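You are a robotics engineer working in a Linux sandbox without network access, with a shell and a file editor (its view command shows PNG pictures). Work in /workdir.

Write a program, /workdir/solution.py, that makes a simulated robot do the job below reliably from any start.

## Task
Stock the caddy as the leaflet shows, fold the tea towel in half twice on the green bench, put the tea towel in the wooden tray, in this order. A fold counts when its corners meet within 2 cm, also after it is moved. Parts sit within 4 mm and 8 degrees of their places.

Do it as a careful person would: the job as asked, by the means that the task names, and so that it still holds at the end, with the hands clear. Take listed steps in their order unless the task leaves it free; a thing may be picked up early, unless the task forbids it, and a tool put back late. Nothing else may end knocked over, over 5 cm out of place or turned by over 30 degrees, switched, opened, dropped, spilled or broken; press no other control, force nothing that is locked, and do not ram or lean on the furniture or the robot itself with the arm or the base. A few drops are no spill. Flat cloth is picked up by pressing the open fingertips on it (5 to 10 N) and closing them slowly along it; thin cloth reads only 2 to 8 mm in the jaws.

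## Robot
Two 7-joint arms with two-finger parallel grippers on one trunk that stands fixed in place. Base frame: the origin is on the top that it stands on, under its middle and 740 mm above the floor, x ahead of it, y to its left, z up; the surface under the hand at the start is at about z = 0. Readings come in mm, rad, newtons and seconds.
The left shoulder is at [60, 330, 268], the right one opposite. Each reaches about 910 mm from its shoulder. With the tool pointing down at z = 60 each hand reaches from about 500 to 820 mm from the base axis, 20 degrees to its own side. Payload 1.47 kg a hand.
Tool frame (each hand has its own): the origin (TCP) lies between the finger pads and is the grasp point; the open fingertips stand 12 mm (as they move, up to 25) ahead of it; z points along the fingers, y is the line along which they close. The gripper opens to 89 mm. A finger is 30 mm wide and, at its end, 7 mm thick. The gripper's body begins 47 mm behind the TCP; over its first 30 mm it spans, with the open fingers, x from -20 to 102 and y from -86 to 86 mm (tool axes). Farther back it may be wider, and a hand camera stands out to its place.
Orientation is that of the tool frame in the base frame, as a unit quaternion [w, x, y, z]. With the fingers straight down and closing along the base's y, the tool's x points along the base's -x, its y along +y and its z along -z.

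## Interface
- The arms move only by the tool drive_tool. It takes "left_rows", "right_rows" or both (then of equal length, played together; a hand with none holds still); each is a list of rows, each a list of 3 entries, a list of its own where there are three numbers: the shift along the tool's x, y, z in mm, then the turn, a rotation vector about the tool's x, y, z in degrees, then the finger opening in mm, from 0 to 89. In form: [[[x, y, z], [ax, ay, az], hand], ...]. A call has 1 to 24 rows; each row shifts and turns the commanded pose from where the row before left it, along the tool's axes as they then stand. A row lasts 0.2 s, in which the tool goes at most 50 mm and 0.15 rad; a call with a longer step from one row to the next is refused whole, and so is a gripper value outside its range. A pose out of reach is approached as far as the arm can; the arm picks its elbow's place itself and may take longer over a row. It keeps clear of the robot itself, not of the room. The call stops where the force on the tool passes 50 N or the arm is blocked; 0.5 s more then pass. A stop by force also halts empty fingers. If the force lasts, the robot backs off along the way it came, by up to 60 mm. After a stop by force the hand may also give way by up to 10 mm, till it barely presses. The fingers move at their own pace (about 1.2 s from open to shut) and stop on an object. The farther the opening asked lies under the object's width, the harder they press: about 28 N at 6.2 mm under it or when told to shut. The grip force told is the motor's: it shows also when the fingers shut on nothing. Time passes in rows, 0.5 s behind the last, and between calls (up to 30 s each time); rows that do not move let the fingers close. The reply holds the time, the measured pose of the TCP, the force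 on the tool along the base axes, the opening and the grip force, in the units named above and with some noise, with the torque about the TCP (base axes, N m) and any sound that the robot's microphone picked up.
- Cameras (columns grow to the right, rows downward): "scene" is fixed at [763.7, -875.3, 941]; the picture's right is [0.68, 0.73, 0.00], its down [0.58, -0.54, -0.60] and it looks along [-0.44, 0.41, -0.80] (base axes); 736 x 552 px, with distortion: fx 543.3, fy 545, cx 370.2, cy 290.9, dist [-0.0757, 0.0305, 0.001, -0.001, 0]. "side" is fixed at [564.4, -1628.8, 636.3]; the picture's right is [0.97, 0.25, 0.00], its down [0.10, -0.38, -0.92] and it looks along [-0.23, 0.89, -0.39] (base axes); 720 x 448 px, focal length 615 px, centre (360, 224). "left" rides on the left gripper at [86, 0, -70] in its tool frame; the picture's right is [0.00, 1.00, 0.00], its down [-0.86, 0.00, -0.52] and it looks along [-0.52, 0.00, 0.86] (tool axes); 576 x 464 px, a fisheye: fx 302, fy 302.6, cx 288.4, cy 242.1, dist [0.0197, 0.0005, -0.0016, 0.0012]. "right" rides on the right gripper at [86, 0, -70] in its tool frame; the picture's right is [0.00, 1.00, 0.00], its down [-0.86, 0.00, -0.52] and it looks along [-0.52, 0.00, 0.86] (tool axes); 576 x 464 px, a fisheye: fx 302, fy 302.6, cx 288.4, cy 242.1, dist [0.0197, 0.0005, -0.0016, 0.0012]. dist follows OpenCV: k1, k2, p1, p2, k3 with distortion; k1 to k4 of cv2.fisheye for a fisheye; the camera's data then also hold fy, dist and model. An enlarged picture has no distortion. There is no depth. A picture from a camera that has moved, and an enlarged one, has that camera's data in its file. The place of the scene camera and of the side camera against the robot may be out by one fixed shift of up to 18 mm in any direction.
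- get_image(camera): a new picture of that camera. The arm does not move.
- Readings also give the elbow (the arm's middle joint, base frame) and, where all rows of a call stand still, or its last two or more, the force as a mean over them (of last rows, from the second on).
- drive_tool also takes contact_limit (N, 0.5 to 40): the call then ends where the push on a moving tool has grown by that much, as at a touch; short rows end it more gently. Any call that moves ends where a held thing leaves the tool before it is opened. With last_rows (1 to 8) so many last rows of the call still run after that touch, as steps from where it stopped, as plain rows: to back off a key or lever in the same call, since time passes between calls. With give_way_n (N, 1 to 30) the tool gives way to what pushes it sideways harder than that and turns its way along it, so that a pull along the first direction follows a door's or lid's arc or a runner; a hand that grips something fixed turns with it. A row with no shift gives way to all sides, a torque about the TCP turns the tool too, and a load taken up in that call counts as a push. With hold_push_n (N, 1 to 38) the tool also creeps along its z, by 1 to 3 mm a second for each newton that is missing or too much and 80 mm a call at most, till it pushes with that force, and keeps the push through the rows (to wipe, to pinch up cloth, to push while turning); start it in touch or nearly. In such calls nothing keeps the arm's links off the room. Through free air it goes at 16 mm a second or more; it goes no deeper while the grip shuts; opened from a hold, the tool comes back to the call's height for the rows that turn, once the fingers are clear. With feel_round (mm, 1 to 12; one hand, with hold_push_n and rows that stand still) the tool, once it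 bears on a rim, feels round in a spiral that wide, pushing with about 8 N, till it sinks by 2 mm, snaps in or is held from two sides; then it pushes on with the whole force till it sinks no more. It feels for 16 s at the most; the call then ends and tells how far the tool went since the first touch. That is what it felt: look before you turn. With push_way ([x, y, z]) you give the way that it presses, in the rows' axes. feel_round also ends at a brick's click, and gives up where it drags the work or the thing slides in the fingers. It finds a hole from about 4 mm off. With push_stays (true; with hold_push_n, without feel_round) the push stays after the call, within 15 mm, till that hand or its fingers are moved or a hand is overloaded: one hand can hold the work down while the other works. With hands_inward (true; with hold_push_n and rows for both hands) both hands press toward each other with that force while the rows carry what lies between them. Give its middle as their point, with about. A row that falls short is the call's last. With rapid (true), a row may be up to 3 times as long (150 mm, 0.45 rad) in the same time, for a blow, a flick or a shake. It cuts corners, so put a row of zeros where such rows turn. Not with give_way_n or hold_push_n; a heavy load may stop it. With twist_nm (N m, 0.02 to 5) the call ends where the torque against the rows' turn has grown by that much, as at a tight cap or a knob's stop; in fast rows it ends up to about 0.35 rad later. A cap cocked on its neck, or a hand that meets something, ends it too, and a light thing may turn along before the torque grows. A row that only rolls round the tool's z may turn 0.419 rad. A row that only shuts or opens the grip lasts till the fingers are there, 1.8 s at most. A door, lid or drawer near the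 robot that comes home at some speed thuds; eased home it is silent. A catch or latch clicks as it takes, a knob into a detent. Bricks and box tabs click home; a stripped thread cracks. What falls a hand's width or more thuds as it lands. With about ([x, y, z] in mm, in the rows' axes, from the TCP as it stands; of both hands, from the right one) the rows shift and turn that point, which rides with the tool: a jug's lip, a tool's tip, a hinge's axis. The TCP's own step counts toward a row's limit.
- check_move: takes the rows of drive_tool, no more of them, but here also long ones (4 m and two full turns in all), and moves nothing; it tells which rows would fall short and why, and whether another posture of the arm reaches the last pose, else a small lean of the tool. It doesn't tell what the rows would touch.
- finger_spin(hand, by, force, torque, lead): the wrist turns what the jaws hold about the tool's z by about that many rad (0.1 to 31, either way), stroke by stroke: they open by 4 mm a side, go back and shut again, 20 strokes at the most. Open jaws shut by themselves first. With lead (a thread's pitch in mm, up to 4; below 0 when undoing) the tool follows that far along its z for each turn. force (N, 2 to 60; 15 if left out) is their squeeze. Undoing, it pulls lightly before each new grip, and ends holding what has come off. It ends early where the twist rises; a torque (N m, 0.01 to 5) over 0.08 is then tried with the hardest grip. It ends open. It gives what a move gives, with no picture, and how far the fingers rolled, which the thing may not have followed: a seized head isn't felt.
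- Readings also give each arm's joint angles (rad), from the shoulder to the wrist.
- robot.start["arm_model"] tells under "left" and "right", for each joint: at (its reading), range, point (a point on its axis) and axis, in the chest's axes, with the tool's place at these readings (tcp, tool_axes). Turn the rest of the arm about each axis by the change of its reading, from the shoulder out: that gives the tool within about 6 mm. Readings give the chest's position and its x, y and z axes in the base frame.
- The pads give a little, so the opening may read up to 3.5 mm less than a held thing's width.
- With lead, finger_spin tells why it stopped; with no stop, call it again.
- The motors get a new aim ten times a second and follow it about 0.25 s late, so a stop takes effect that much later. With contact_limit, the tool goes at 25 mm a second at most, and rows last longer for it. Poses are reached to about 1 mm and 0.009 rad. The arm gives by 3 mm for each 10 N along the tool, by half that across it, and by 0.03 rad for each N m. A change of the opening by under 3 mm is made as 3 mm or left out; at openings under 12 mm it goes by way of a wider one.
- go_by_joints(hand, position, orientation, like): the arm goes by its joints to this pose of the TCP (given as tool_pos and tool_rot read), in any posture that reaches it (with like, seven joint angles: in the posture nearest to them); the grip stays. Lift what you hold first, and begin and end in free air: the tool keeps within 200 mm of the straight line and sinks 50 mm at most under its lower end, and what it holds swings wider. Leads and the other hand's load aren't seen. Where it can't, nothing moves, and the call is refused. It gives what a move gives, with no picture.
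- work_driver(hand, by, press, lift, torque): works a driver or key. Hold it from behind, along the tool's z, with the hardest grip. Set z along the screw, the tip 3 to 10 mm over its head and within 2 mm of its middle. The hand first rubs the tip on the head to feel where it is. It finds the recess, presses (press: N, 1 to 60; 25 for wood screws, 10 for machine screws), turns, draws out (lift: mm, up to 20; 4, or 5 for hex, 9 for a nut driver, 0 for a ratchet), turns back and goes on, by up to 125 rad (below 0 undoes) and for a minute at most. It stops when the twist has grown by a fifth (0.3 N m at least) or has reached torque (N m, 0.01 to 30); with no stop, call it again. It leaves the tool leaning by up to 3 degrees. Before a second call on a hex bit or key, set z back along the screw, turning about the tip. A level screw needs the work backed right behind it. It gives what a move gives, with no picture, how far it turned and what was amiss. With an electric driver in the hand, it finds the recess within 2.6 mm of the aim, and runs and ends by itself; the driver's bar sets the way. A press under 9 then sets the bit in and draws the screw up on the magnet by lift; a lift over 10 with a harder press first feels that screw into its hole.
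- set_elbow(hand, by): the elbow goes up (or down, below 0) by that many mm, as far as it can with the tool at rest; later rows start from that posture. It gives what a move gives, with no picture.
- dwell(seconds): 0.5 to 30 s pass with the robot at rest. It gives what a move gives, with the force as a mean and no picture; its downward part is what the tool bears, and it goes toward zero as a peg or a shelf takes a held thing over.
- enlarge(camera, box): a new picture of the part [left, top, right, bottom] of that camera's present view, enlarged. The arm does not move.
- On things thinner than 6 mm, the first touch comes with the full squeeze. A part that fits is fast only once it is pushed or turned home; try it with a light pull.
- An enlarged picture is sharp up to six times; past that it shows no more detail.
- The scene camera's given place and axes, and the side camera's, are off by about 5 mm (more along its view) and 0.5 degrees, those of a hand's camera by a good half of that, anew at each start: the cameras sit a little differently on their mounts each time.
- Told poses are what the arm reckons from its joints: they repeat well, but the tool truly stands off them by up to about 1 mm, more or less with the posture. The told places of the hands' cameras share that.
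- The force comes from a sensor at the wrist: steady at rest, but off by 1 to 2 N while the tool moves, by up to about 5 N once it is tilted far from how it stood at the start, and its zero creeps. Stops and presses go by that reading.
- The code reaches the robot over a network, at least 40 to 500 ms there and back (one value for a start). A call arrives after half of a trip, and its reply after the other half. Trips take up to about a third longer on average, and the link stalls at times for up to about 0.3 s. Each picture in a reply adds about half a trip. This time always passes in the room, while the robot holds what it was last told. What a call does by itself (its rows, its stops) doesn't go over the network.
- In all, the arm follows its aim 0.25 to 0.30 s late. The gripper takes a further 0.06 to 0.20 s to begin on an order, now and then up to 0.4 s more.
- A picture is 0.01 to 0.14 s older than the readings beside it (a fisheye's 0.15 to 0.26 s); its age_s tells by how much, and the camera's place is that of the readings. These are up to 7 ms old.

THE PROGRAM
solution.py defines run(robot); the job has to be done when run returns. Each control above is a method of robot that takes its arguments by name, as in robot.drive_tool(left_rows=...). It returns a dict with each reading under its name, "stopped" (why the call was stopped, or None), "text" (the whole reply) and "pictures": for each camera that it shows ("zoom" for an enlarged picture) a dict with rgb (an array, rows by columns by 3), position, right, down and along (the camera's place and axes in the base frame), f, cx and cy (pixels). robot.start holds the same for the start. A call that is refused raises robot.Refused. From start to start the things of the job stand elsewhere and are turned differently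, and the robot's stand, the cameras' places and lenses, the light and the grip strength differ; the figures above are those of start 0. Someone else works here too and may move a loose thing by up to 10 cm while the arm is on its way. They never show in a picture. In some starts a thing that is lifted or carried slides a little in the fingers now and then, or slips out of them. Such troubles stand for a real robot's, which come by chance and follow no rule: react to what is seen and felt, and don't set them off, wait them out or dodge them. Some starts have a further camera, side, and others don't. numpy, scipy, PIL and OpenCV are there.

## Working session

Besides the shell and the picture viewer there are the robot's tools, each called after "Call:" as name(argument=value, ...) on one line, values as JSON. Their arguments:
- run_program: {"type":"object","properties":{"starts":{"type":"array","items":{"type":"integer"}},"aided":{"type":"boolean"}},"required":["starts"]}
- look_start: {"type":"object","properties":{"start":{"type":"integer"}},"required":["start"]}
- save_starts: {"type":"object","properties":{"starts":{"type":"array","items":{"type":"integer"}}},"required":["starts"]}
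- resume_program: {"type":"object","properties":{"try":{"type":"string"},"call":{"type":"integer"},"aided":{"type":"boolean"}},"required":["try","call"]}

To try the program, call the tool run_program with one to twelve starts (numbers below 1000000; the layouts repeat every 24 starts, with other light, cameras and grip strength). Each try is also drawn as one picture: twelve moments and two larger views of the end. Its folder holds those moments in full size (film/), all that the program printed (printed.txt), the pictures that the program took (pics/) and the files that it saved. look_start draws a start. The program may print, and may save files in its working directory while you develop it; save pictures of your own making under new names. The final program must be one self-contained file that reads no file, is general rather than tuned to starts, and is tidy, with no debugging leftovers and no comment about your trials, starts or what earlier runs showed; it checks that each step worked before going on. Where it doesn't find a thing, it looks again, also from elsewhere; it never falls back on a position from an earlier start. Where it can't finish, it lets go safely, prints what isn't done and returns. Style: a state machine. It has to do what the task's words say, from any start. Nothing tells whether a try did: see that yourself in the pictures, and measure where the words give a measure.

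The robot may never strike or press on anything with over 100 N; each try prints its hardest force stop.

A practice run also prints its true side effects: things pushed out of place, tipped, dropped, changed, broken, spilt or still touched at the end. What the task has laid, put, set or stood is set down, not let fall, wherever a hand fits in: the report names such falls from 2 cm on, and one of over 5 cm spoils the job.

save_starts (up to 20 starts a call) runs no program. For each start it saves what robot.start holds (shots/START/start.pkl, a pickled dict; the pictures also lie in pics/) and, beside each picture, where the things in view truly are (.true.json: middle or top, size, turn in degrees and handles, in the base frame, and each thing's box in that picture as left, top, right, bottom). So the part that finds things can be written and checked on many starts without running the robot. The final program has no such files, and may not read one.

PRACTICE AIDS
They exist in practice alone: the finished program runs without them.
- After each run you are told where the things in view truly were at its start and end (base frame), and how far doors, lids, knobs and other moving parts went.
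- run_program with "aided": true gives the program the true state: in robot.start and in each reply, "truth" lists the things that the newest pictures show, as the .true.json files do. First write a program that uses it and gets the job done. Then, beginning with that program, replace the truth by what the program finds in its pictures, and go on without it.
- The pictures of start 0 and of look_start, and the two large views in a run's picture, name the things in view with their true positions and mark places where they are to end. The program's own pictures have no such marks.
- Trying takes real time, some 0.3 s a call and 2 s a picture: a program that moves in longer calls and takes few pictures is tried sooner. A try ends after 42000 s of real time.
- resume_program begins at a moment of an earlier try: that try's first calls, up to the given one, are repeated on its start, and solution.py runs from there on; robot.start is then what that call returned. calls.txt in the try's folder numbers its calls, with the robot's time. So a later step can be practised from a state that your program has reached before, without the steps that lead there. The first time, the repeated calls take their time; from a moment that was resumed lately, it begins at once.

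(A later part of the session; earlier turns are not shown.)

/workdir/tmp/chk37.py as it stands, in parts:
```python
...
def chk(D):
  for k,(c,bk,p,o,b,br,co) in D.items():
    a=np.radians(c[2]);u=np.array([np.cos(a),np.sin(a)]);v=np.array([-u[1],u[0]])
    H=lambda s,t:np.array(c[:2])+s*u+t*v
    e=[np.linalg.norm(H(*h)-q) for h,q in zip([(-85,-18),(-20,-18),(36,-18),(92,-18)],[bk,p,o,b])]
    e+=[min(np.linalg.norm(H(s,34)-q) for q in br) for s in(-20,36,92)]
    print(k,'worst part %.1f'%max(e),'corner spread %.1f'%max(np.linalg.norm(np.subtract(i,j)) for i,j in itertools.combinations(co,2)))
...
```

```bash
cd /workdir; sed -n 1470,1840p solution.py
```

```text
    def release(self):
        self.loose = [part for part in self.loose if part is not self.part]
        self.filled.append(self.hole)
        self.snags = []
        self.let_go()
        return self.survey

    def recover(self):
        """Puts a part that is still held back where it was, and gets the hand clear."""
        here = self.arms.pose(HAND)
        if self.holds_part():
            self.arms.move(HAND, here.raised(max(0.0, 70 - self.load.carried_by(here).foot[2])), step=15)
            back = route(self.kinematics, self.arms.joints(HAND), self.arms.pose(HAND), lifted(self.grasp, self.load),
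                         self.width, self.obstacles(self.part), self.load)
            if back:
                self.arms.follow({HAND: back[0]})
            self.arms.feel(HAND, self.grasp if back else self.arms.pose(HAND).raised(-200), 3, 5)
            self.let_go()
        elif here.p[2] < 200:
            if self.load:
                self.arms.grip(HAND, self.width + 8)
            self.arms.move(HAND, over(here, 200 - here.p[2]), step=20)
        self.load = None
        return self.survey if self.plan else self.get_bearings


# ---------------------------------------------------------------------------- folding the towel

ELBOW_UP_JOINTS = (-0.9, 0.0, 0.1, 1.7, -0.1, 1.5, -0.8)
PINCH_JOINTS = (0.5, -0.55, -0.8, 2.6, -0.46, 1.0, -1.5)        # the elbow is clear of the wall
TOWEL_LOOKOUTS = [Pose(vec(x, y, 330), hanging(0)) for x, y in ((400, -280), (440, -170), (400, -420), (420, 0))]
LEFT_ON_WATCH = Pose(vec(560, 10, 130), hanging(0, 12, 0))      # sees the bench's edge from in front
PINCH_OPENING = 50.0
OVERHANG = 26.0             # of an end over the bench's edge, so that a finger gets under it
STRIP_BITE, PACKET_BITE = 20.0, 27.0        # how much of such an end the fingers take
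STRIP_INSET, PACKET_INSET = 70.0, 64.0      # how far from the open side they take it
SCOOP_LEAN = 42.0
# The outer fingertip's way, in x and z from the bench's edge: down along its own length, to pass
# under a drooping end, and up on a curve that swings the end out instead of crumpling it. Under
# the packet, whose lowest layer juts out less, it keeps closer to the bench.
STRIP_SCOOP = ((38, -12), (9, -44), (9, -37), (14, -20), (14, -10), (6, 12))
PACKET_SCOOP = ((38, -12), (9, -44), (9, -37), (10, -22), (8, -10), (6, 0), (-1, 11))
# The fingertips' way as they trail the strip: x and z as shares of its free length, and the lean.
TRAILING = ((0, 0.8, 0), (-0.29, 0.75, 0), (-0.5, 0.585, 5), (-0.65, 0.42, 12), (-0.74, 0.28, 20))
LOOSE_JUTS = (15.0, 25.0)   # how far its loose end may be left to jut out; a longer one droops
CLOTH_GAPS = (0.9, 18.0)    # what the shut jaws read with cloth in them
TWO_LAYERS, FOUR_LAYERS = 1.7, 3.6          # what they read at least with so many layers

# The two hands swing the hanging towel through a quarter turn along this bow, on which both arms
# reach: x, y and angle of the line between their fingertips, and each wrist's lean.
BOW = ((430, -275, -16, 0, 0), (470, -230, -34, 4, 0), (480, -185, -52, 10, 8), (455, -150, -70, 16, 18),
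       (395, -170, -86, 22, 26))
# Then they lay it down on a curve that keeps it taut, so that no edge is tucked under: how far
# they have yet to go and how high they are, as shares of the towel's half, and each wrist's lean.
LAYING = ((1.06, 1.03, 22, 28), (0.9, 0.88, 22, 28), (0.72, 0.8, 22, 27), (0.55, 0.71, 21, 25), (0.35, 0.56, 20, 22),
          (0.2, 0.41, 18, 20), (0.09, 0.25, 17, 18), (0, 0.085, 16, 16))
LAYING_REACH = -120.0       # the greatest y to which both arms can follow that curve


def pair(station, span, opening):
    """Both tools' poses at a station: (x, y, angle, left lean, right lean, z) of their fingertips."""
    x, y, angle, *leans, z = station
    return {hand: fingertips_at(vec(x, y, z) + sign * span / 2 * heading(angle + 90),
                                hanging(angle + 90, lean, angle + 180), opening)
            for hand, sign, lean in zip(HANDS, (1, -1), leans)}


def scoop(frame, x, z, lean, opening=0.0):
    """The tool pose, closing along a frame's x, that has the outer fingertip at this x and z."""
    axes = frame.R @ hanging(-90, lean, 0)
    return fingertips_at(frame.outer(vec(x, 0, z)) + opening / 2 * axes[:, 1], axes, opening)


class Folding(Stage):
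    """The first fold is draped from both hands so that one end of the strip juts over the bench's
    edge, where one hand can take both layers between its fingers. That hand turns the strip end
    for end and folds it outward. Then all four corners jut out, and the towel is carried by them."""

    def __init__(self, stocking):
        super().__init__(stocking.arms, stocking.eyes, stocking.kinematics)
        self.fixtures = stocking.obstacles()
        self.edge = self.tray = self.towel = self.open_size = self.station = None
        self.line = None        # a frame on the bench's edge; the hand works along its x
        self.folds = 0
        self.jut = 0.0          # how far the end that is held was seen to jut out, from in front
        self.excess = 0.0       # how much further the loose end does

    def obstacles(self):
        return self.fixtures

    @property
    def span(self):
        """How far apart the two hands pinch."""
        return 0.745 * self.open_size[0]

    def count_folds(self, towel):
        """How often a towel of this outline is folded, corner on corner; None if it is none such."""
        for folds, shares in enumerate(((1, 1), (1, 0.5), (0.5, 0.5))):
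            excess = towel.size - self.open_size * shares
            if excess.max() < 25 and excess.min() > (-25 if folds else -60):    # an open one may have a ridge
                return folds
        return None

    def is_in_tray(self, towel):
        return (np.abs(self.tray.inner(towel.points)[:, :2]) < vec(*TRAY_SIZE) / 2 + 3).all()

    def look_at_towel(self, hand=HAND):
        towel = find_towel([self.eyes.look(hand)], self.edge, 2)
        if towel is None:
            raise Trouble("the towel is no longer to be seen")
        return towel

    def line_beside(self, towel, inset):
        """A frame on the bench's edge, this far in from where the towel's open side crosses it."""
        points = self.edge.inner(towel.points)
        side = points[(-20 < points[:, 0]) & (points[:, 0] < -5), 1]
        if not len(side):
            raise Trouble("the towel does not reach the bench's edge")
        return self.edge.moved((side.min() + inset) * self.edge.R[:, 1])

    def watch_jut(self):
        """How far the towel's end reaches over the edge, as the left hand sees it from its watch.

        From there, an end that droops shows little farther out, but well aside.
        """
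        towel = self.look_at_towel("left")
        out, aside, _ = towel.farthest(self.line_beside(towel, 0), 1, -0.5)
        return max(out, aside - 14)

    def check_hold(self, *hands):
        for hand in hands:
            if not CLOTH_GAPS[0] < self.arms.gap(hand) < CLOTH_GAPS[1]:
                raise Trouble(f"the towel is not in the {hand} hand's fingers")

    def move_both(self, stations, step, opening=0.0):
        ways = {hand: [] for hand in HANDS}
        for start, end in zip([self.station, *stations], stations):
            first, last = pair(start, self.span, opening), pair(end, self.span, opening)
            count = max(rows_needed(first[hand], last[hand], step, 0.08) for hand in HANDS)
            for station in np.linspace(start, end, count + 1)[1:]:
                for hand, pose in pair(station, self.span, opening).items():
                    ways[hand].append(pose)
        self.station = stations[-1]
        self.arms.follow(ways)

    def sweep(self, points, step):
        """Takes the shut fingertips along the line, through points of (x, z, lean)."""
        self.arms.move(HAND, *[scoop(self.line, *point) for point in points], step=step)
        self.check_hold(HAND)

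    def go_over_end(self, inset):
        self.line = self.line_beside(self.towel, inset)
        if not self.travel(scoop(self.line, OVERHANG + 16, 110, 10, 88), 88):
            raise Trouble("there is no way to the towel's end")

    def grip_end(self, scooping, least_gap):
        """Gets one finger under the end that juts over the bench's edge, and shuts the fingers."""
        self.arms.move(HAND, scoop(self.line, OVERHANG + 16, 50, SCOOP_LEAN, 88), step=30)
        jut, aside, _ = self.look_at_towel().farthest(self.line, 1, -0.5)
        if not (7 < jut < 45 and -80 < aside < -10):
            raise Trouble("the towel's end does not jut over the bench's edge as it has to")
        first, *way = [scoop(self.line, x, z, SCOOP_LEAN, 88) for x, z in scooping]
        self.arms.move(HAND, first, step=25)
        self.arms.move(HAND, *way, step=5, contact_limit=10)
        openings = np.r_[np.linspace(88, 0, 14)[1:], 0, 0, 0]
        self.arms.follow({HAND: [scoop(self.line, *scooping[-1], SCOOP_LEAN, gap) for gap in openings]}, openings)
        self.check_hold(HAND)
        if self.arms.gap(HAND) < least_gap:
            self.slip_off(16)
            raise Trouble("not all of the towel's layers are in the fingers")

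    def draw_in(self):
        """Draws the trailing strip in, ever more gently; tells how far its loose end then juts out."""
        start, drawn = self.arms.pose(HAND), 0.0
        while (jut := self.watch_jut()) >= LOOSE_JUTS[1] and drawn < 45:
            drawn += np.clip((jut - LOOSE_JUTS[1]) / 3.5, 1, 8)
            self.arms.move(HAND, start.moved(-drawn * self.line.R[:, 0]), step=2)
        return jut

    def slip_off(self, opening):
        """Opens the fingers a little and draws them off the cloth along their length."""
        here = self.arms.pose(HAND)
        self.arms.follow({HAND: [here] * 3}, np.linspace(0, opening, 4)[1:])
        self.arms.move(HAND, here.backed(42).moved(6 * self.line.R[:, 0]), step=10)
        self.arms.move(HAND, scoop(self.line, self.line.inner(here.p)[0] + 15, 130, 5))

    # ---- states

    def begin(self):
        if self.travel(HOME):
            self.arms.take_posture(HAND, ELBOW_UP_JOINTS)
        return self.look_over

    def look_over(self):
        """Sees how far the towel has come, and goes on from there."""
        lookouts, problem = TOWEL_LOOKOUTS[min(self.folds, 1):], "there is no way to a lookout"
        for views in self.look_round(lookouts):
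            self.edge = find_front_edge(views) or self.edge
            self.tray = self.edge and find_tray(views, self.edge, self.fixtures) or self.tray
            self.towel = self.tray and find_towel(views, self.edge, 2 + 2 * self.folds)
            if not self.towel or len(self.towel.points) * CELL ** 2 < 0.83 * self.towel.size.prod():
                problem = "the towel is not seen to lie flat" if self.tray else "the tray is not to be seen"
                continue
            if self.open_size is None:
                self.open_size = 2 * (self.towel.corners * CORNERS).mean(0)
            if self.count_folds(self.towel) is None:
                problem = "the towel's corners do not meet"
                continue
            self.folds = self.count_folds(self.towel)
            return (self.pinch, self.take_strip, None if self.is_in_tray(self.towel) else self.lift_out)[self.folds]
        raise Trouble(problem)

    def pinch(self):
        """Pinches the open towel up with both hands, on the line of the first fold."""
        towel = self.towel
        right, left = towel.middle_at(-self.span / 2), towel.middle_at(self.span / 2)
        angle = angle_of(left - right) - 90

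        def station(z):
            return vec(*(left + right)[:2] / 2, angle, 0, 0, z)

        self.station = station(140) + (75, 0, 0, 0, 0, 0)
        high = pair(self.station, self.span, PINCH_OPENING)
        if not self.travel(high[HAND], PINCH_OPENING):
            raise Trouble("there is no way to the towel")
        self.arms.take_posture(HAND, PINCH_JOINTS, 0.1)
        self.arms.move("left", high["left"].moved(vec(50, 60, 50)), high["left"], opening=PINCH_OPENING)
        seen = self.look_at_towel()
        if max(length(seen.farthest(towel.pose, -1, y) - towel.farthest(towel.pose, -1, y)) for y in (-1, 1)) > 15:
            raise Trouble("the towel is no longer where it was seen")
        self.move_both([station(40), station(10)], 30, PINCH_OPENING)
        self.move_both([station(1)], 5, PINCH_OPENING)
        openings = np.r_[[PINCH_OPENING] * 2, np.linspace(PINCH_OPENING, 0, 9), 0, 0, 0, 0]
        self.arms.play({hand: [self.arms.pose(hand).backed(fingertip(gap) - fingertip(PINCH_OPENING))
                               for gap in openings] for hand in HANDS}, openings, hold_push_n=8)
        self.arms.follow({hand: [self.arms.pose(hand).raised(height) for height in (7, 14)] for hand in HANDS})
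        self.check_hold(*HANDS)
        self.station = station(14)
        return self.drape

    def drape(self):
        """Lifts the towel till its halves hang together, and lays them down beside the tray."""
        half = self.open_size[1] / 2
        y = min(self.tray.outer(at_height(CORNERS * TRAY_SIZE / 2, 0))[:, 1].min() - 36, LAYING_REACH)
        x = self.edge.outer(vec(OVERHANG - 2 - self.open_size[0] / 2, y - half / 2, 0))[0]
        turn = angle_of(self.edge.R[:, 0]) - 90
        lift = [self.station + (8, 0, 0, 0, 0, 41), vec(*(self.station[:3] + BOW[0][:3]) / 2, 0, 0, half - 28)]
        laying = [vec(x, y - way * half, turn, *leans, height * half) for way, height, *leans in LAYING]
        self.move_both(lift + [vec(*point, half + 4) for point in BOW] + laying[:1], 22)
        self.check_hold(*HANDS)
        self.move_both(laying[1:], 12)
        openings = (8, 16, 24)
        self.arms.follow({hand: [pair(self.station, self.span, gap)[hand] for gap in openings] for hand in HANDS},
                         openings)
        self.move_both([self.station + (0, 18, 0, 0, 0, 58), self.station + (60, 10, 0, -8, -8, 98)], 35, 24)
        self.arms.move("left", LEFT_AT_REST)
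        self.folds = 1
        return self.look_over

    def take_strip(self):
        self.go_over_end(STRIP_INSET)
        self.arms.move("left", LEFT_ON_WATCH)
        self.jut = self.watch_jut()
        self.grip_end(STRIP_SCOOP, TWO_LAYERS)
        self.sweep([(38, 35, 30)], 16)
        return self.turn_strip

    def turn_strip(self):
        """Lifts the strip off the bench, and trails it back over the edge with its other end out."""
        free = self.open_size[0] - STRIP_BITE
        for _ in range(3):
            self.sweep([(45, 0.45 * free, 12), (40, free - 10, 0)], 22)
            self.sweep([(x * free, z * free, lean) for x, z, lean in TRAILING], 16)
            jut = self.draw_in()
            if LOOSE_JUTS[0] < jut < LOOSE_JUTS[1]:
                self.excess = jut - self.jut
                return self.fold_over
        raise Trouble("the strip's loose end does not come to jut out as it has to")

    def fold_over(self):
        """Lays the corners that are held on the other two."""
        self.arms.move("left", LEFT_AT_REST)
        self.sweep([(OVERHANG - x * self.open_size[0], z * self.open_size[0], lean) for x, z, lean in (
            (0.64, 0.37, 14), (0.49, 0.415, 10), (0.33, 0.355, 10))], 18)
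        line, self.line = self.line, self.line_beside(self.look_at_towel(), STRIP_INSET)
        if length(self.line.p - line.p) > 40:
            raise Trouble("the towel's other end is not where it should be")
        end = STRIP_SCOOP[-1][0] + self.excess
        self.sweep([(end - 48, 75, 20), (end - 10, 32, 28), (end, 15, 30)], 12)
        self.slip_off(16)
        self.folds = 2
        return self.look_over

    def lift_out(self):
        """Takes the folded towel by its open end, and lifts it till it hangs."""
        self.go_over_end(PACKET_INSET)
        self.grip_end(PACKET_SCOOP, FOUR_LAYERS)
        free = self.open_size[0] / 2 - PACKET_BITE
        self.sweep([(-10, 55, 30), (-55, 0.79 * free, 15), (-100, free + 23, 5), (-130, free + 43, 0)], 20)
        return self.lay_in_tray

    def lay_in_tray(self):
        free = self.open_size[0] / 2 - PACKET_BITE
        self.line = self.tray.moved((PACKET_INSET - self.towel.size[1] / 2) * self.tray.R[:, 1])
        self.sweep([(-20, free + 43, 8), (-88, free + 38, 12)], 20)
        tray = (find_tray([self.eyes.look()], self.edge, self.fixtures)
                or find_tray([self.eyes.look("left")], self.edge, self.fixtures))
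        if tray is None:
            raise Trouble("the tray is no longer to be seen")
        if length(tray.p - self.tray.p) > 10:
            self.tray = tray
            return self.lay_in_tray
        self.sweep([(-92, free + 5, 12), (-33, 0.79 * free, 16), (27, 0.43 * free, 20), (59, 20, 22)], 12)
        self.slip_off(18)
        return self.look_over

    def recover(self):
        """Lowers what is still held onto the bench, lets go of it and gets the hands clear."""
        for hand in HANDS:
            if self.arms.gap(hand) < CLOTH_GAPS[1]:
                here = self.arms.pose(hand)
                if here.p[2] > 70:
                    inside = here.moved(min(0.0, -20 - self.edge.inner(here.p)[0]) * self.edge.R[:, 0])
                    self.arms.move(hand, inside, step=20)
                    self.arms.feel(hand, inside.raised(50 - here.p[2]), 5, 6)
                self.arms.grip(hand, 30)
        for hand in HANDS:
            here = self.arms.pose(hand)
            if here.p[2] < 110:
                clear = Pose(at_height(here.backed(35).p[None, :2], 150)[0], hanging(split_axes(here.R)[1]))
                self.arms.play({hand: stepped([here, here.backed(35), clear], 20)})
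        self.arms.move("left", LEFT_AT_REST)
        here = self.arms.pose(HAND)
        self.arms.move(HAND, here.moved(vec(max(0.0, 450 - here.p[0]), 0, max(0.0, 200 - here.p[2]))))
        return self.begin


# ------------------------------------------------------------------------------------- the job

MOST_STATES = 400


def work_through(state, recover, robot, patience):
    """Runs a state machine; tells whether it came to its end before so many troubles had passed."""
    for _ in range(MOST_STATES):
        try:
            state = state()
        except (Trouble, robot.Refused) as trouble:
            print(f"{state.__name__}: {trouble}")
            state, patience = recover, patience - 1
        if state is None:
            return True
        if patience < 0:
            break
    with contextlib.suppress(Trouble, robot.Refused):
        recover()
    return False


def run(robot):
    arms = Arms(robot)
    stocking = Stocking(arms, Eyes(robot, arms), Kinematics(robot.start, HAND))
    if not work_through(stocking.get_bearings, stocking.recover, robot, patience=12):
        print("Not done: the caddy is not stocked, and the tea towel is neither folded nor in the tray.")
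        return
    folding = Folding(stocking)
    if not work_through(folding.begin, folding.recover, robot, patience=6):
        undone = "in the tray" if folding.folds == 2 else "folded twice, nor in the tray"
        print(f"Not done: the caddy is stocked, but the tea towel is not {undone}.")
        return
    print("Done: the caddy is stocked, and the tea towel lies folded in the tray.")
```

Call:
run_program(starts=[148,149,150,151,152,153,154,155,156,157,158,159])

```text
start 148: the program ran to its end; ended at 486 s after 236 calls; force stops 0; side effects: none; picture: runs/038_start148/film.png
truly, at the start (base frame, mm): paint caddy middle [155.0, -664.0, 23.0], turned 78.0 degrees; rinsing beaker middle [307.0, -774.0, 35.0], turned 100.0 degrees; purple paint bottle middle [331.0, -856.0, 50.0], turned -142.0 degrees; orange paint bottle middle [398.0, -725.0, 50.0], turned -159.0 degrees; black paint bottle middle [317.0, -693.0, 50.0], turned 168.0 degrees; stubby brush middle [431.0, -611.0, 22.0], turned 112.0 degrees; stubby brush middle [416.0, -572.0, 22.0], turned 112.0 degrees; stubby brush middle [401.0, -533.0, 22.0], turned 112.0 degrees; tea towel middle [300.0, -306.0, 1.0], its own corners [[449.0, -121.0, 1.0], [166.0, -119.0, 1.0], [157.0, -482.0, 1.0], [441.0, -484.0, 1.0]], 100% lying open; green bench top [170.0, -280.0, 0.0], turned 90.0 degrees; towel tray top [320.0, 10.0, 5.0], turned 90.0 degrees; leaflet middle [-37.0, -630.0, 133.0], turned 90.0 degrees; wooden tray middle [320.0, 10.0, 15.0], turned 90.0 degrees
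truly, at the end (base frame, mm): paint caddy middle [155.0, -664.0, 23.0], turned 79.0 degrees; rinsing beaker middle [157.0, -750.0, 55.0], turned 40.0 degrees; purple paint bottle middle [169.0, -687.0, 70.0], turned -142.0 degrees; orange paint bottle middle [180.0, -632.0, 70.0], turned -173.0 degrees; black paint bottle middle [192.0, -578.0, 70.0], turned 154.0 degrees; stubby brush middle [117.0, -677.0, 83.0], turned -3.0 degrees; stubby brush middle [129.0, -622.0, 83.0], turned 84.0 degrees; stubby brush middle [140.0, -567.0, 83.0], turned 107.0 degrees; tea towel middle [321.0, 10.0, 9.0], its own corners [[411.0, -61.0, 11.0], [409.0, -52.0, 9.0], [409.0, -53.0, 8.0], [406.0, -60.0, 6.0]], 27% lying open; green bench top [170.0, -280.0, 0.0], turned 90.0 degrees; towel tray top [320.0, 10.0, 5.0], turned 90.0 degrees; wooden tray middle [320.0, 10.0, 15.0], turned 90.0 degrees
Done: the caddy is stocked, and the tea towel lies folded in the tray.

start 149: the program ran to its end; ended at 434 s after 233 calls; force stops 0; side effects: none; picture: runs/038_start149/film.png
truly, at the start (base frame, mm): paint caddy middle [169.0, -614.0, 23.0], turned 91.0 degrees; rinsing beaker middle [197.0, -850.0, 35.0], turned 82.0 degrees; purple paint bottle middle [465.0, -760.0, 50.0], turned -170.0 degrees; orange paint bottle middle [393.0, -692.0, 50.0], turned 168.0 degrees; black paint bottle middle [336.0, -712.0, 50.0], turned 172.0 degrees; stubby brush middle [430.0, -621.0, 22.0], turned 82.0 degrees; stubby brush middle [436.0, -580.0, 22.0], turned 82.0 degrees; stubby brush middle [442.0, -538.0, 22.0], turned 82.0 degrees; tea towel middle [300.0, -306.0, 1.0], its own corners [[449.0, -121.0, 1.0], [166.0, -119.0, 1.0], [157.0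, -482.0, 1.0], [441.0, -484.0, 1.0]], 100% lying open; green bench top [170.0, -280.0, 0.0], turned 90.0 degrees; towel tray top [320.0, 10.0, 5.0], turned 90.0 degrees; leaflet middle [-44.0, -644.0, 133.0], turned 95.0 degrees; wooden tray middle [320.0, 10.0, 15.0], turned 90.0 degrees
truly, at the end (base frame, mm): paint caddy middle [169.0, -614.0, 23.0], turned 91.0 degrees; rinsing beaker middle [189.0, -700.0, 55.0], turned 82.0 degrees; purple paint bottle middle [187.0, -635.0, 70.0], turned -170.0 degrees; orange paint bottle middle [186.0, -578.0, 70.0], turned 168.0 degrees; black paint bottle middle [186.0, -522.0, 70.0], turned 157.0 degrees; stubby brush middle [136.0, -635.0, 83.0], turned 62.0 degrees; stubby brush middle [135.0, -579.0, 83.0], turned 51.0 degrees; stubby brush middle [134.0, -523.0, 83.0], turned 125.0 degrees; tea towel middle [320.0, 7.0, 9.0], its own corners [[410.0, -61.0, 10.0], [409.0, -52.0, 9.0], [408.0, -57.0, 8.0], [405.0, -63.0, 6.0]], 27% lying open; green bench top [170.0, -280.0, 0.0], turned 90.0 degrees; towel tray top [320.0, 10.0, 5.0], turned 90.0 degrees; wooden tray middle [320.0, 10.0, 15.0], turned 90.0 degrees
Done: the caddy is stocked, and the tea towel lies folded in the tray.

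start 150: the program ran to its end; ended at 443 s after 230 calls; force stops 0; side effects: none; picture: runs/038_start150/film.png
truly, at the start (base frame, mm): paint caddy middle [144.0, -642.0, 23.0], turned 84.0 degrees; rinsing beaker middle [298.0, -745.0, 35.0], turned 74.0 degrees; purple paint bottle middle [330.0, -871.0, 50.0], turned -179.0 degrees; orange paint bottle middle [452.0, -731.0, 50.0], turned -169.0 degrees; black paint bottle middle [381.0, -713.0, 50.0], turned -158.0 degrees; stubby brush middle [391.0, -611.0, 22.0], turned 57.0 degrees; stubby brush middle [414.0, -576.0, 22.0], turned 57.0 degrees; stubby brush middle [437.0, -541.0, 22.0], turned 57.0 degrees; tea towel middle [300.0, -306.0, 1.0], its own corners [[449.0, -121.0, 1.0], [166.0, -119.0, 1.0], [157.0, -482.0, 1.0], [441.0, -484.0, 1.0]], 100% lying open; green bench top [170.0, -280.0, 0.0], turned 90.0 degrees; towel tray top [320.0, 10.0, 5.0], turned 90.0 degrees; wooden tray middle [320.0, 10.0, 15.0], turned 90.0 degrees; leaflet middle [-59.0, -673.0, 133.0], turned 89.0 degrees
truly, at the end (base frame, mm): paint caddy middle [144.0, -642.0, 23.0], turned 83.0 degrees; rinsing beaker middle [152.0, -727.0, 55.0], turned 75.0 degrees; purple paint bottle middle [161.0, -663.0, 70.0], turned -180.0 degrees; orange paint bottle middle [166.0, -608.0, 70.0], turned 176.0 degrees; black paint bottle middle [172.0, -553.0, 70.0], turned -171.0 degrees; stubby brush middle [115.0, -603.0, 83.0], turned 83.0 degrees; stubby brush middle [108.0, -658.0, 83.0], turned 97.0 degrees; stubby brush middle [121.0, -546.0, 83.0], turned 108.0 degrees; tea towel middle [324.0, 7.0, 10.0], its own corners [[415.0, -61.0, 11.0], [410.0, -54.0, 9.0], [416.0, -50.0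, 8.0], [411.0, -60.0, 6.0]], 27% lying open; green bench top [170.0, -280.0, 0.0], turned 90.0 degrees; towel tray top [320.0, 10.0, 5.0], turned 90.0 degrees; wooden tray middle [320.0, 10.0, 15.0], turned 90.0 degrees
Done: the caddy is stocked, and the tea towel lies folded in the tray.

start 151: the program ran to its end; ended at 469 s after 229 calls; force stops 0; side effects: none; picture: runs/038_start151/film.png
truly, at the start (base frame, mm): paint caddy middle [219.0, -618.0, 23.0], turned 91.0 degrees; rinsing beaker middle [310.0, -783.0, 35.0], turned 95.0 degrees; purple paint bottle middle [396.0, -845.0, 50.0], turned 180.0 degrees; orange paint bottle middle [417.0, -736.0, 50.0], turned 161.0 degrees; black paint bottle middle [352.0, -685.0, 50.0], turned 157.0 degrees; stubby brush middle [406.0, -604.0, 22.0], turned 65.0 degrees; stubby brush middle [424.0, -566.0, 22.0], turned 65.0 degrees; stubby brush middle [442.0, -528.0, 22.0], turned 65.0 degrees; tea towel middle [300.0, -306.0, 1.0], its own corners [[449.0, -121.0, 1.0], [166.0, -119.0, 1.0], [157.0, -482.0, 1.0], [440.0, -485.0, 1.0]], 100% lying open; green bench top [170.0, -280.0, 0.0], turned 90.0 degrees; towel tray top [320.0, 10.0, 5.0], turned 90.0 degrees; leaflet middle [-28.0, -660.0, 133.0], turned 89.0 degrees; wooden tray middle [320.0, 10.0, 15.0], turned 90.0 degrees
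truly, at the end (base frame, mm): paint caddy middle [219.0, -618.0, 23.0], turned 91.0 degrees; rinsing beaker middle [239.0, -703.0, 55.0], turned 96.0 degrees; purple paint bottle middle [237.0, -638.0, 70.0], turned -180.0 degrees; orange paint bottle middle [236.0, -581.0, 70.0], turned 161.0 degrees; black paint bottle middle [234.0, -527.0, 70.0], turned -159.0 degrees; stubby brush middle [184.0, -583.0, 83.0], turned 94.0 degrees; stubby brush middle [185.0, -639.0, 83.0], turned 95.0 degrees; stubby brush middle [182.0, -527.0, 83.0], turned 65.0 degrees; tea towel middle [318.0, 7.0, 9.0], its own corners [[408.0, -62.0, 11.0], [406.0, -57.0, 9.0], [404.0, -55.0, 8.0], [402.0, -62.0, 6.0]], 27% lying open; green bench top [170.0, -280.0, 0.0], turned 90.0 degrees; towel tray top [320.0, 10.0, 5.0], turned 90.0 degrees; wooden tray middle [320.0, 10.0, 15.0], turned 90.0 degrees
Done: the caddy is stocked, and the tea towel lies folded in the tray.

start 152: the program ran to its end; ended at 497 s after 239 calls; force stops 0; side effects: none; picture: runs/038_start152/film.png
truly, at the start (base frame, mm): paint caddy middle [135.0, -666.0, 23.0], turned 89.0 degrees; rinsing beaker middle [273.0, -841.0, 35.0], turned 100.0 degrees; purple paint bottle middle [372.0, -847.0, 50.0], turned -162.0 degrees; orange paint bottle middle [477.0, -713.0, 50.0], turned -169.0 degrees; black paint bottle middle [268.0, -733.0, 50.0], turned -160.0 degrees; stubby brush middle [357.0, -630.0, 22.0], turned 94.0 degrees; stubby brush middle [354.0, -588.0, 22.0], turned 94.0 degrees; stubby brush middle [352.0, -546.0, 22.0], turned 94.0 degrees; tea towel middle [300.0, -306.0, 1.0], its own corners [[449.0, -121.0, 1.0], [166.0, -119.0, 1.0], [157.0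, -482.0, 1.0], [441.0, -484.0, 1.0]], 100% lying open; green bench top [170.0, -280.0, 0.0], turned 90.0 degrees; towel tray top [320.0, 10.0, 5.0], turned 90.0 degrees; leaflet middle [-56.0, -667.0, 133.0], turned 88.0 degrees; wooden tray middle [320.0, 10.0, 15.0], turned 90.0 degrees
truly, at the end (base frame, mm): paint caddy middle [135.0, -666.0, 23.0], turned 89.0 degrees; rinsing beaker middle [152.0, -751.0, 55.0], turned 101.0 degrees; purple paint bottle middle [153.0, -686.0, 70.0], turned -161.0 degrees; orange paint bottle middle [155.0, -630.0, 70.0], turned -170.0 degrees; black paint bottle middle [155.0, -573.0, 70.0], turned -114.0 degrees; stubby brush middle [102.0, -629.0, 83.0], turned 99.0 degrees; stubby brush middle [103.0, -573.0, 83.0], turned 113.0 degrees; stubby brush middle [101.0, -686.0, 83.0], turned 86.0 degrees; tea towel middle [322.0, 6.0, 9.0], its own corners [[411.0, -63.0, 11.0], [409.0, -55.0, 9.0], [409.0, -57.0, 7.0], [407.0, -63.0, 6.0]], 26% lying open; green bench top [170.0, -280.0, 0.0], turned 90.0 degrees; towel tray top [320.0, 10.0, 5.0], turned 90.0 degrees; wooden tray middle [320.0, 10.0, 15.0], turned 90.0 degrees
pick: stopped in row 4 (right hand): the held thing left the tool; the commanded pose is now the measured one
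Done: the caddy is stocked, and the tea towel lies folded in the tray.

start 153: the program ran to its end; ended at 501 s after 232 calls; force stops 0; side effects: none; picture: runs/038_start153/film.png
truly, at the start (base frame, mm): paint caddy middle [178.0, -684.0, 23.0], turned 83.0 degrees; rinsing beaker middle [354.0, -740.0, 35.0], turned 63.0 degrees; purple paint bottle middle [305.0, -844.0, 50.0], turned -164.0 degrees; orange paint bottle middle [434.0, -734.0, 50.0], turned 160.0 degrees; black paint bottle middle [291.0, -612.0, 50.0], turned -154.0 degrees; stubby brush middle [407.0, -618.0, 22.0], turned 68.0 degrees; stubby brush middle [422.0, -579.0, 22.0], turned 68.0 degrees; stubby brush middle [438.0, -540.0, 22.0], turned 68.0 degrees; tea towel middle [300.0, -306.0, 1.0], its own corners [[449.0, -121.0, 1.0], [166.0, -119.0, 1.0], [157.0, -482.0, 1.0], [441.0, -484.0, 1.0]], 100% lying open; green bench top [170.0, -280.0, 0.0], turned 90.0 degrees; towel tray top [320.0, 10.0, 5.0], turned 90.0 degrees; leaflet middle [-30.0, -638.0, 133.0], turned 84.0 degrees; wooden tray middle [320.0, 10.0, 15.0], turned 90.0 degrees
truly, at the end (base frame, mm): paint caddy middle [178.0, -684.0, 23.0], turned 83.0 degrees; rinsing beaker middle [185.0, -770.0, 55.0], turned 63.0 degrees; purple paint bottle middle [193.0, -706.0, 70.0], turned -168.0 degrees; orange paint bottle middle [200.0, -651.0, 70.0], turned 145.0 degrees; black paint bottle middle [207.0, -595.0, 70.0], turned -169.0 degrees; stubby brush middle [142.0, -700.0, 83.0], turned 51.0 degrees; stubby brush middle [149.0, -643.0, 83.0], turned 80.0 degrees; stubby brush middle [156.0, -588.0, 83.0], turned 64.0 degrees; tea towel middle [321.0, 10.0, 9.0], its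 own corners [[411.0, -61.0, 11.0], [408.0, -54.0, 9.0], [406.0, -54.0, 8.0], [404.0, -61.0, 6.0]], 27% lying open; green bench top [170.0, -280.0, 0.0], turned 90.0 degrees; towel tray top [320.0, 10.0, 5.0], turned 90.0 degrees; wooden tray middle [320.0, 10.0, 15.0], turned 90.0 degrees
Done: the caddy is stocked, and the tea towel lies folded in the tray.

start 154: the program ran to its end; ended at 435 s after 228 calls; force stops 0; side effects: none; picture: runs/038_start154/film.png
truly, at the start (base frame, mm): paint caddy middle [178.0, -628.0, 23.0], turned 94.0 degrees; rinsing beaker middle [213.0, -796.0, 35.0], turned 102.0 degrees; purple paint bottle middle [417.0, -809.0, 50.0], turned 150.0 degrees; orange paint bottle middle [431.0, -737.0, 50.0], turned 170.0 degrees; black paint bottle middle [348.0, -700.0, 50.0], turned 149.0 degrees; stubby brush middle [424.0, -620.0, 22.0], turned 76.0 degrees; stubby brush middle [434.0, -579.0, 22.0], turned 76.0 degrees; stubby brush middle [444.0, -539.0, 22.0], turned 76.0 degrees; tea towel middle [300.0, -306.0, 1.0], its own corners [[449.0, -121.0, 1.0], [166.0, -119.0, 1.0], [157.0, -482.0, 1.0], [440.0, -485.0, 1.0]], 100% lying open; green bench top [170.0, -280.0, 0.0], turned 90.0 degrees; towel tray top [320.0, 10.0, 5.0], turned 90.0 degrees; leaflet middle [-37.0, -640.0, 133.0], turned 82.0 degrees; wooden tray middle [320.0, 10.0, 15.0], turned 90.0 degrees
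truly, at the end (base frame, mm): paint caddy middle [178.0, -628.0, 23.0], turned 94.0 degrees; rinsing beaker middle [203.0, -710.0, 55.0], turned 162.0 degrees; purple paint bottle middle [198.0, -646.0, 70.0], turned 150.0 degrees; orange paint bottle middle [194.0, -590.0, 70.0], turned 170.0 degrees; black paint bottle middle [189.0, -535.0, 70.0], turned 150.0 degrees; stubby brush middle [141.0, -594.0, 83.0], turned 83.0 degrees; stubby brush middle [146.0, -650.0, 83.0], turned 101.0 degrees; stubby brush middle [137.0, -538.0, 83.0], turned 126.0 degrees; tea towel middle [321.0, 8.0, 9.0], its own corners [[412.0, -59.0, 10.0], [410.0, -50.0, 9.0], [409.0, -54.0, 8.0], [406.0, -60.0, 6.0]], 27% lying open; green bench top [170.0, -280.0, 0.0], turned 90.0 degrees; towel tray top [320.0, 10.0, 5.0], turned 90.0 degrees; wooden tray middle [320.0, 10.0, 15.0], turned 90.0 degrees
Done: the caddy is stocked, and the tea towel lies folded in the tray.

start 155: the program ran to its end; ended at 440 s after 231 calls; force stops 0; side effects: none; picture: runs/038_start155/film.png
truly, at the start (base frame, mm): paint caddy middle [218.0, -646.0, 23.0], turned 94.0 degrees; rinsing beaker middle [218.0, -836.0, 35.0], turned 80.0 degrees; purple paint bottle middle [401.0, -755.0, 50.0], turned -169.0 degrees; orange paint bottle middle [473.0, -704.0, 50.0], turned -171.0 degrees; black paint bottle middle [340.0, -705.0, 50.0], turned -173.0 degrees; stubby brush middle [406.0, -637.0, 22.0], turned 102.0 degrees; stubby brush middle [398.0, -596.0, 22.0], turned 102.0 degrees; stubby brush middle [389.0, -555.0, 22.0], turned 102.0 degrees; tea towel middle [300.0, -306.0, 1.0], its own corners [[449.0, -121.0, 1.0], [166.0, -119.0, 1.0], [157.0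, -482.0, 1.0], [441.0, -484.0, 1.0]], 100% lying open; green bench top [170.0, -280.0, 0.0], turned 90.0 degrees; towel tray top [320.0, 10.0, 5.0], turned 90.0 degrees; leaflet middle [2.0, -726.0, 133.0], turned 80.0 degrees; wooden tray middle [320.0, 10.0, 15.0], turned 90.0 degrees
truly, at the end (base frame, mm): paint caddy middle [218.0, -646.0, 23.0], turned 94.0 degrees; rinsing beaker middle [242.0, -729.0, 55.0], turned 79.0 degrees; purple paint bottle middle [237.0, -666.0, 70.0], turned -169.0 degrees; orange paint bottle middle [234.0, -609.0, 70.0], turned -171.0 degrees; black paint bottle middle [229.0, -553.0, 70.0], turned -174.0 degrees; stubby brush middle [185.0, -668.0, 83.0], turned 81.0 degrees; stubby brush middle [182.0, -612.0, 83.0], turned 85.0 degrees; stubby brush middle [178.0, -556.0, 83.0], turned 93.0 degrees; tea towel middle [320.0, 6.0, 9.0], its own corners [[411.0, -62.0, 11.0], [409.0, -56.0, 9.0], [409.0, -56.0, 7.0], [405.0, -62.0, 6.0]], 27% lying open; green bench top [170.0, -280.0, 0.0], turned 90.0 degrees; towel tray top [320.0, 10.0, 5.0], turned 90.0 degrees; wooden tray middle [320.0, 10.0, 15.0], turned 90.0 degrees
Done: the caddy is stocked, and the tea towel lies folded in the tray.

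start 156: the program ran to its end; ended at 452 s after 230 calls; force stops 0; side effects: none; picture: runs/038_start156/film.png
truly, at the start (base frame, mm): paint caddy middle [203.0, -634.0, 23.0], turned 96.0 degrees; rinsing beaker middle [382.0, -750.0, 35.0], turned 69.0 degrees; purple paint bottle middle [334.0, -856.0, 50.0], turned -148.0 degrees; orange paint bottle middle [455.0, -737.0, 50.0], turned -162.0 degrees; black paint bottle middle [311.0, -681.0, 50.0], turned -144.0 degrees; stubby brush middle [451.0, -624.0, 22.0], turned 123.0 degrees; stubby brush middle [428.0, -589.0, 22.0], turned 123.0 degrees; stubby brush middle [406.0, -553.0, 22.0], turned 123.0 degrees; tea towel middle [300.0, -306.0, 1.0], its own corners [[449.0, -121.0, 1.0], [166.0, -119.0, 1.0], [157.0, -482.0, 1.0], [441.0, -484.0, 1.0]], 100% lying open; green bench top [170.0, -280.0, 0.0], turned 90.0 degrees; towel tray top [320.0, 10.0, 5.0], turned 90.0 degrees; leaflet middle [-49.0, -621.0, 133.0], turned 87.0 degrees; wooden tray middle [320.0, 10.0, 15.0], turned 90.0 degrees
truly, at the end (base frame, mm): paint caddy middle [203.0, -634.0, 23.0], turned 96.0 degrees; rinsing beaker middle [230.0, -716.0, 55.0], turned 69.0 degrees; purple paint bottle middle [223.0, -652.0, 70.0], turned -147.0 degrees; orange paint bottle middle [217.0, -596.0, 70.0], turned -161.0 degrees; black paint bottle middle [211.0, -540.0, 70.0], turned -144.0 degrees; stubby brush middle [172.0, -658.0, 83.0], turned 38.0 degrees; stubby brush middle [160.0, -546.0, 83.0], turned 124.0 degrees; stubby brush middle [166.0, -602.0, 83.0], turned 92.0 degrees; tea towel middle [327.0, 7.0, 9.0], its own corners [[418.0, -61.0, 10.0], [415.0, -53.0, 9.0], [414.0, -56.0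, 8.0], [410.0, -63.0, 6.0]], 27% lying open; green bench top [170.0, -280.0, 0.0], turned 90.0 degrees; towel tray top [320.0, 10.0, 5.0], turned 90.0 degrees; wooden tray middle [320.0, 10.0, 15.0], turned 90.0 degrees
Done: the caddy is stocked, and the tea towel lies folded in the tray.

start 157: the program ran to its end; ended at 502 s after 238 calls; force stops 0; side effects: none; picture: runs/038_start157/film.png
truly, at the start (base frame, mm): paint caddy middle [225.0, -684.0, 23.0], turned 94.0 degrees; rinsing beaker middle [335.0, -772.0, 35.0], turned 97.0 degrees; purple paint bottle middle [461.0, -800.0, 50.0], turned 158.0 degrees; orange paint bottle middle [388.0, -683.0, 50.0], turned 170.0 degrees; black paint bottle middle [334.0, -698.0, 50.0], turned -171.0 degrees; stubby brush middle [422.0, -604.0, 22.0], turned 95.0 degrees; stubby brush middle [418.0, -562.0, 22.0], turned 95.0 degrees; stubby brush middle [414.0, -520.0, 22.0], turned 95.0 degrees; tea towel middle [300.0, -306.0, 1.0], its own corners [[449.0, -121.0, 1.0], [166.0, -119.0, 1.0], [157.0, -482.0, 1.0], [440.0, -485.0, 1.0]], 100% lying open; green bench top [170.0, -280.0, 0.0], turned 90.0 degrees; towel tray top [320.0, 10.0, 5.0], turned 90.0 degrees; leaflet middle [27.0, -632.0, 133.0], turned 85.0 degrees; wooden tray middle [320.0, 10.0, 15.0], turned 90.0 degrees
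truly, at the end (base frame, mm): paint caddy middle [225.0, -684.0, 23.0], turned 94.0 degrees; rinsing beaker middle [249.0, -768.0, 55.0], turned 51.0 degrees; purple paint bottle middle [245.0, -703.0, 70.0], turned 156.0 degrees; orange paint bottle middle [240.0, -648.0, 70.0], turned 171.0 degrees; black paint bottle middle [236.0, -592.0, 70.0], turned -171.0 degrees; stubby brush middle [193.0, -707.0, 83.0], turned 41.0 degrees; stubby brush middle [189.0, -651.0, 83.0], turned 75.0 degrees; stubby brush middle [185.0, -595.0, 83.0], turned 62.0 degrees; tea towel middle [318.0, 8.0, 9.0], its own corners [[406.0, -62.0, 11.0], [402.0, -56.0, 9.0], [409.0, -52.0, 8.0], [404.0, -63.0, 6.0]], 27% lying open; green bench top [170.0, -280.0, 0.0], turned 90.0 degrees; towel tray top [320.0, 10.0, 5.0], turned 90.0 degrees; wooden tray middle [320.0, 10.0, 15.0], turned 90.0 degrees
Done: the caddy is stocked, and the tea towel lies folded in the tray.

start 158: the program ran to its end; ended at 531 s after 241 calls; force stops 0; side effects: none; picture: runs/038_start158/film.png
truly, at the start (base frame, mm): paint caddy middle [169.0, -638.0, 23.0], turned 72.0 degrees; rinsing beaker middle [205.0, -842.0, 35.0], turned 52.0 degrees; purple paint bottle middle [400.0, -802.0, 50.0], turned 161.0 degrees; orange paint bottle middle [447.0, -728.0, 50.0], turned -178.0 degrees; black paint bottle middle [311.0, -707.0, 50.0], turned 155.0 degrees; stubby brush middle [382.0, -618.0, 22.0], turned 68.0 degrees; stubby brush middle [398.0, -579.0, 22.0], turned 68.0 degrees; stubby brush middle [413.0, -540.0, 22.0], turned 68.0 degrees; tea towel middle [300.0, -306.0, 1.0], its own corners [[449.0, -121.0, 1.0], [166.0, -119.0, 1.0], [157.0, -482.0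, 1.0], [440.0, -485.0, 1.0]], 100% lying open; green bench top [170.0, -280.0, 0.0], turned 90.0 degrees; towel tray top [320.0, 10.0, 5.0], turned 90.0 degrees; leaflet middle [-52.0, -625.0, 133.0], turned 90.0 degrees; wooden tray middle [320.0, 10.0, 15.0], turned 90.0 degrees
truly, at the end (base frame, mm): paint caddy middle [169.0, -638.0, 23.0], turned 72.0 degrees; rinsing beaker middle [159.0, -725.0, 55.0], turned 37.0 degrees; purple paint bottle middle [179.0, -663.0, 70.0], turned 146.0 degrees; orange paint bottle middle [196.0, -610.0, 70.0], turned 167.0 degrees; black paint bottle middle [215.0, -557.0, 70.0], turned -176.0 degrees; stubby brush middle [165.0, -541.0, 83.0], turned 94.0 degrees; stubby brush middle [147.0, -594.0, 83.0], turned 81.0 degrees; stubby brush middle [131.0, -647.0, 83.0], turned 41.0 degrees; tea towel middle [318.0, 5.0, 9.0], its own corners [[410.0, -61.0, 11.0], [408.0, -53.0, 9.0], [407.0, -58.0, 7.0], [404.0, -63.0, 6.0]], 28% lying open; green bench top [170.0, -280.0, 0.0], turned 90.0 degrees; towel tray top [320.0, 10.0, 5.0], turned 90.0 degrees; wooden tray middle [320.0, 10.0, 15.0], turned 90.0 degrees
Done: the caddy is stocked, and the tea towel lies folded in the tray.

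start 159: the program ran to its end; ended at 476 s after 238 calls; force stops 0; side effects: none; picture: runs/038_start159/film.png
truly, at the start (base frame, mm): paint caddy middle [171.0, -685.0, 23.0], turned 103.0 degrees; rinsing beaker middle [465.0, -712.0, 35.0], turned 69.0 degrees; purple paint bottle middle [351.0, -866.0, 50.0], turned 149.0 degrees; orange paint bottle middle [395.0, -726.0, 50.0], turned -175.0 degrees; black paint bottle middle [326.0, -681.0, 50.0], turned 170.0 degrees; stubby brush middle [392.0, -627.0, 22.0], turned 97.0 degrees; stubby brush middle [387.0, -585.0, 22.0], turned 97.0 degrees; stubby brush middle [382.0, -544.0, 22.0], turned 97.0 degrees; tea towel middle [300.0, -306.0, 1.0], its own corners [[449.0, -121.0, 1.0], [166.0, -119.0, 1.0], [157.0, -482.0, 1.0], [440.0, -485.0, 1.0]], 100% lying open; green bench top [170.0, -280.0, 0.0], turned 90.0 degrees; towel tray top [320.0, 10.0, 5.0], turned 90.0 degrees; leaflet middle [-29.0, -668.0, 133.0], turned 89.0 degrees; wooden tray middle [320.0, 10.0, 15.0], turned 90.0 degrees; brush rest middle [397.0, -585.0, 12.0], turned 97.0 degrees
truly, at the end (base frame, mm): paint caddy middle [171.0, -685.0, 23.0], turned 103.0 degrees; rinsing beaker middle [208.0, -764.0, 55.0], turned 69.0 degrees; purple paint bottle middle [193.0, -701.0, 70.0], turned 150.0 degrees; orange paint bottle middle [181.0, -646.0, 70.0], turned -160.0 degrees; black paint bottle middle [168.0, -592.0, 70.0], turned -130.0 degrees; stubby brush middle [142.0, -712.0, 83.0], turned -12.0 degrees; stubby brush middle [130.0, -658.0, 83.0], turned 107.0 degrees; stubby brush middle [117.0, -603.0, 83.0], turned 95.0 degrees; tea towel middle [319.0, 4.0, 9.0], its own corners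 [[411.0, -61.0, 10.0], [410.0, -52.0, 9.0], [409.0, -57.0, 8.0], [406.0, -63.0, 6.0]], 27% lying open; green bench top [170.0, -280.0, 0.0], turned 90.0 degrees; towel tray top [320.0, 10.0, 5.0], turned 90.0 degrees; wooden tray middle [320.0, 10.0, 15.0], turned 90.0 degrees
Done: the caddy is stocked, and the tea towel lies folded in the tray.
```

```bash
cd /workdir; cp solution.py bak/solution_038.py
cat > tmp/chk38.py <<'EOF'
from chk37 import chk
chk({
148:((155,-664,79),(157,-750),(169,-687),(180,-632),(192,-578),[(117,-677),(129,-622),(140,-567)],[(411,-61,11),(409,-52,9),(409,-53,8),(406,-60,6)]),
149:((169,-614,91),(189,-700),(187,-635),(186,-578),(186,-522),[(136,-635),(135,-579),(134,-523)],[(410,-61,10),(409,-52,9),(408,-57,8),(405,-63,6)]),
150:((144,-642,83),(152,-727),(161,-663),(166,-608),(172,-553),[(115,-603),(108,-658),(121,-546)],[(415,-61,11),(410,-54,9),(416,-50,8),(411,-60,6)]),
151:((219,-618,91),(239,-703),(237,-638),(236,-581),(234,-527),[(184,-583),(185,-639),(182,-527)],[(408,-62,11),(406,-57,9),(404,-55,8),(402,-62,6)]),
152:((135,-666,89),(152,-751),(153,-686),(155,-630),(155,-573),[(102,-629),(103,-573),(101,-686)],[(411,-63,11),(409,-55,9),(409,-57,7),(407,-63,6)]),
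153:((178,-684,83),(185,-770),(193,-706),(200,-651),(207,-595),[(142,-700),(149,-643),(156,-588)],[(411,-61,11),(408,-54,9),(406,-54,8),(404,-61,6)]),
154:((178,-628,94),(203,-710),(198,-646),(194,-590),(189,-535),[(141,-594),(146,-650),(137,-538)],[(412,-59,10),(410,-50,9),(409,-54,8),(406,-60,6)]),
155:((218,-646,94),(242,-729),(237,-666),(234,-609),(229,-553),[(185,-668),(182,-612),(178,-556)],[(411,-62,11),(409,-56,9),(409,-56,7),(405,-62,6)]),
156:((203,-634,96),(230,-716),(223,-652),(217,-596),(211,-540),[(172,-658),(160,-546),(166,-602)],[(418,-61,10),(415,-53,9),(414,-56,8),(410,-63,6)]),
157:((225,-684,94),(249,-768),(245,-703),(240,-648),(236,-592),[(193,-707),(189,-651),(185,-595)],[(406,-62,11),(402,-56,9),(409,-52,8),(404,-63,6)]),
158:((169,-638,72),(159,-725),(179,-663),(196,-610),(215,-557),[(165,-541),(147,-594),(131,-647)],[(410,-61,11),(408,-53,9),(407,-58,7),(404,-63,6)]),
159:((171,-685,103),(208,-764),(193,-701),(181,-646),(168,-592),[(142,-712),(130,-658),(117,-603)],[(411,-61,10),(410,-52,9),(409,-57,8),(406,-63,6)]),
})
EOF
cd tmp; python3 chk38.py; cd ..; cmp solution.py runs/038_start152/solution.py && cmp solution.py runs/037_start136/solution.py && echo same; grep -nE "open\(|pickle|truth|imwrite|\.save|import os" solution.py; grep -n "" runs/038_start152/calls.txt | sed -n 84,135p | cut -d: -f2- | tr '\n' ';'; ls runs/038_start152/pics | grep -v json | tr '\n' ' '
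```

```text
148 worst part 2.0 corner spread 9.4
149 worst part 1.4 corner spread 12.1
150 worst part 1.9 corner spread 11.4
151 worst part 1.9 corner spread 8.6
152 worst part 1.4 corner spread 8.8
153 worst part 1.2 corner spread 9.1
154 worst part 1.9 corner spread 11.2
155 worst part 1.4 corner spread 7.8
156 worst part 0.9 corner spread 11.6
157 worst part 1.2 corner spread 12.2
158 worst part 1.4 corner spread 11.2
159 worst part 0.7 corner spread 12.1
same
84 174.3 s drive_tool;85 176.5 s drive_tool;86 178.2 s drive_tool;87 178.7 s get_image;88 179.1 s enlarge;89 182.8 s drive_tool;90 183.3 s get_image;91 183.8 s enlarge;92 186.3 s drive_tool;93 189.9 s drive_tool;94 192.0 s drive_tool;95 193.4 s drive_tool;96 195.7 s drive_tool;97 198.5 s drive_tool;98 199.0 s get_image;99 202.9 s drive_tool;100 203.4 s get_image;101 203.8 s enlarge;102 205.5 s drive_tool;103 208.8 s drive_tool;104 211.2 s drive_tool;105 212.7 s drive_tool;106 214.1 s drive_tool;107 215.4 s drive_tool;108 218.2 s drive_tool;109 218.7 s get_image;110 222.4 s drive_tool;111 222.9 s get_image;112 223.4 s enlarge;113 225.3 s drive_tool;114 228.3 s drive_tool;115 230.2 s drive_tool;116 231.8 s drive_tool;117 232.3 s get_image;118 232.8 s enlarge;119 237.6 s drive_tool;120 238.2 s get_image;121 238.6 s enlarge;122 241.0 s drive_tool;123 244.6 s drive_tool;124 246.7 s drive_tool;125 248.3 s drive_tool;126 250.6 s drive_tool;127 253.4 s drive_tool;128 253.9 s get_image;129 256.6 s drive_tool;130 257.1 s get_image;131 257.6 s enlarge;132 259.2 s drive_tool;133 262.5 s drive_tool;134 264.6 s drive_tool;135 266.3 s drive_tool;000_left.png 000_right.png 000_scene.png 000_side.png 005_right.png 008_right.png 010_right.png 015_right.png 016_zoom.png 019_right.png 021_right.png 025_right.png 026_zoom.png 033_right.png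 034_zoom.png 037_right.png 038_zoom.png 047_right.png 050_right.png 051_zoom.png 057_right.png 058_zoom.png 061_right.png 062_zoom.png 067_right.png 068_zoom.png 077_right.png 080_right.png 081_zoom.png 087_right.png 088_zoom.png 091_right.png 092_zoom.png 100_right.png 103_right.png 104_zoom.png 110_right.png 111_zoom.png 113_right.png 114_zoom.png 122_right.png 125_right.png 126_zoom.png 135_right.png 137_right.png 138_zoom.png 144_right.png 145_zoom.png 147_right.png 148_zoom.png 156_right.png 159_right.png 160_zoom.png 165_right.png 166_zoom.png 169_right.png 170_zoom.png 178_right.png 180_right.png 181_zoom.png 186_right.png 187_zoom.png 190_right.png 191_zoom.png 200_right.png 203_right.png 208_right.png 221_right.png 225_left.png 227_right.png 236_left.png 238_left.png 240_left.png 242_left.png 244_left.png 246_left.png 248_left.png 251_left.png 253_left.png 256_right.png 263_right.png 266_right.png 273_right.png 279_right.png 
```

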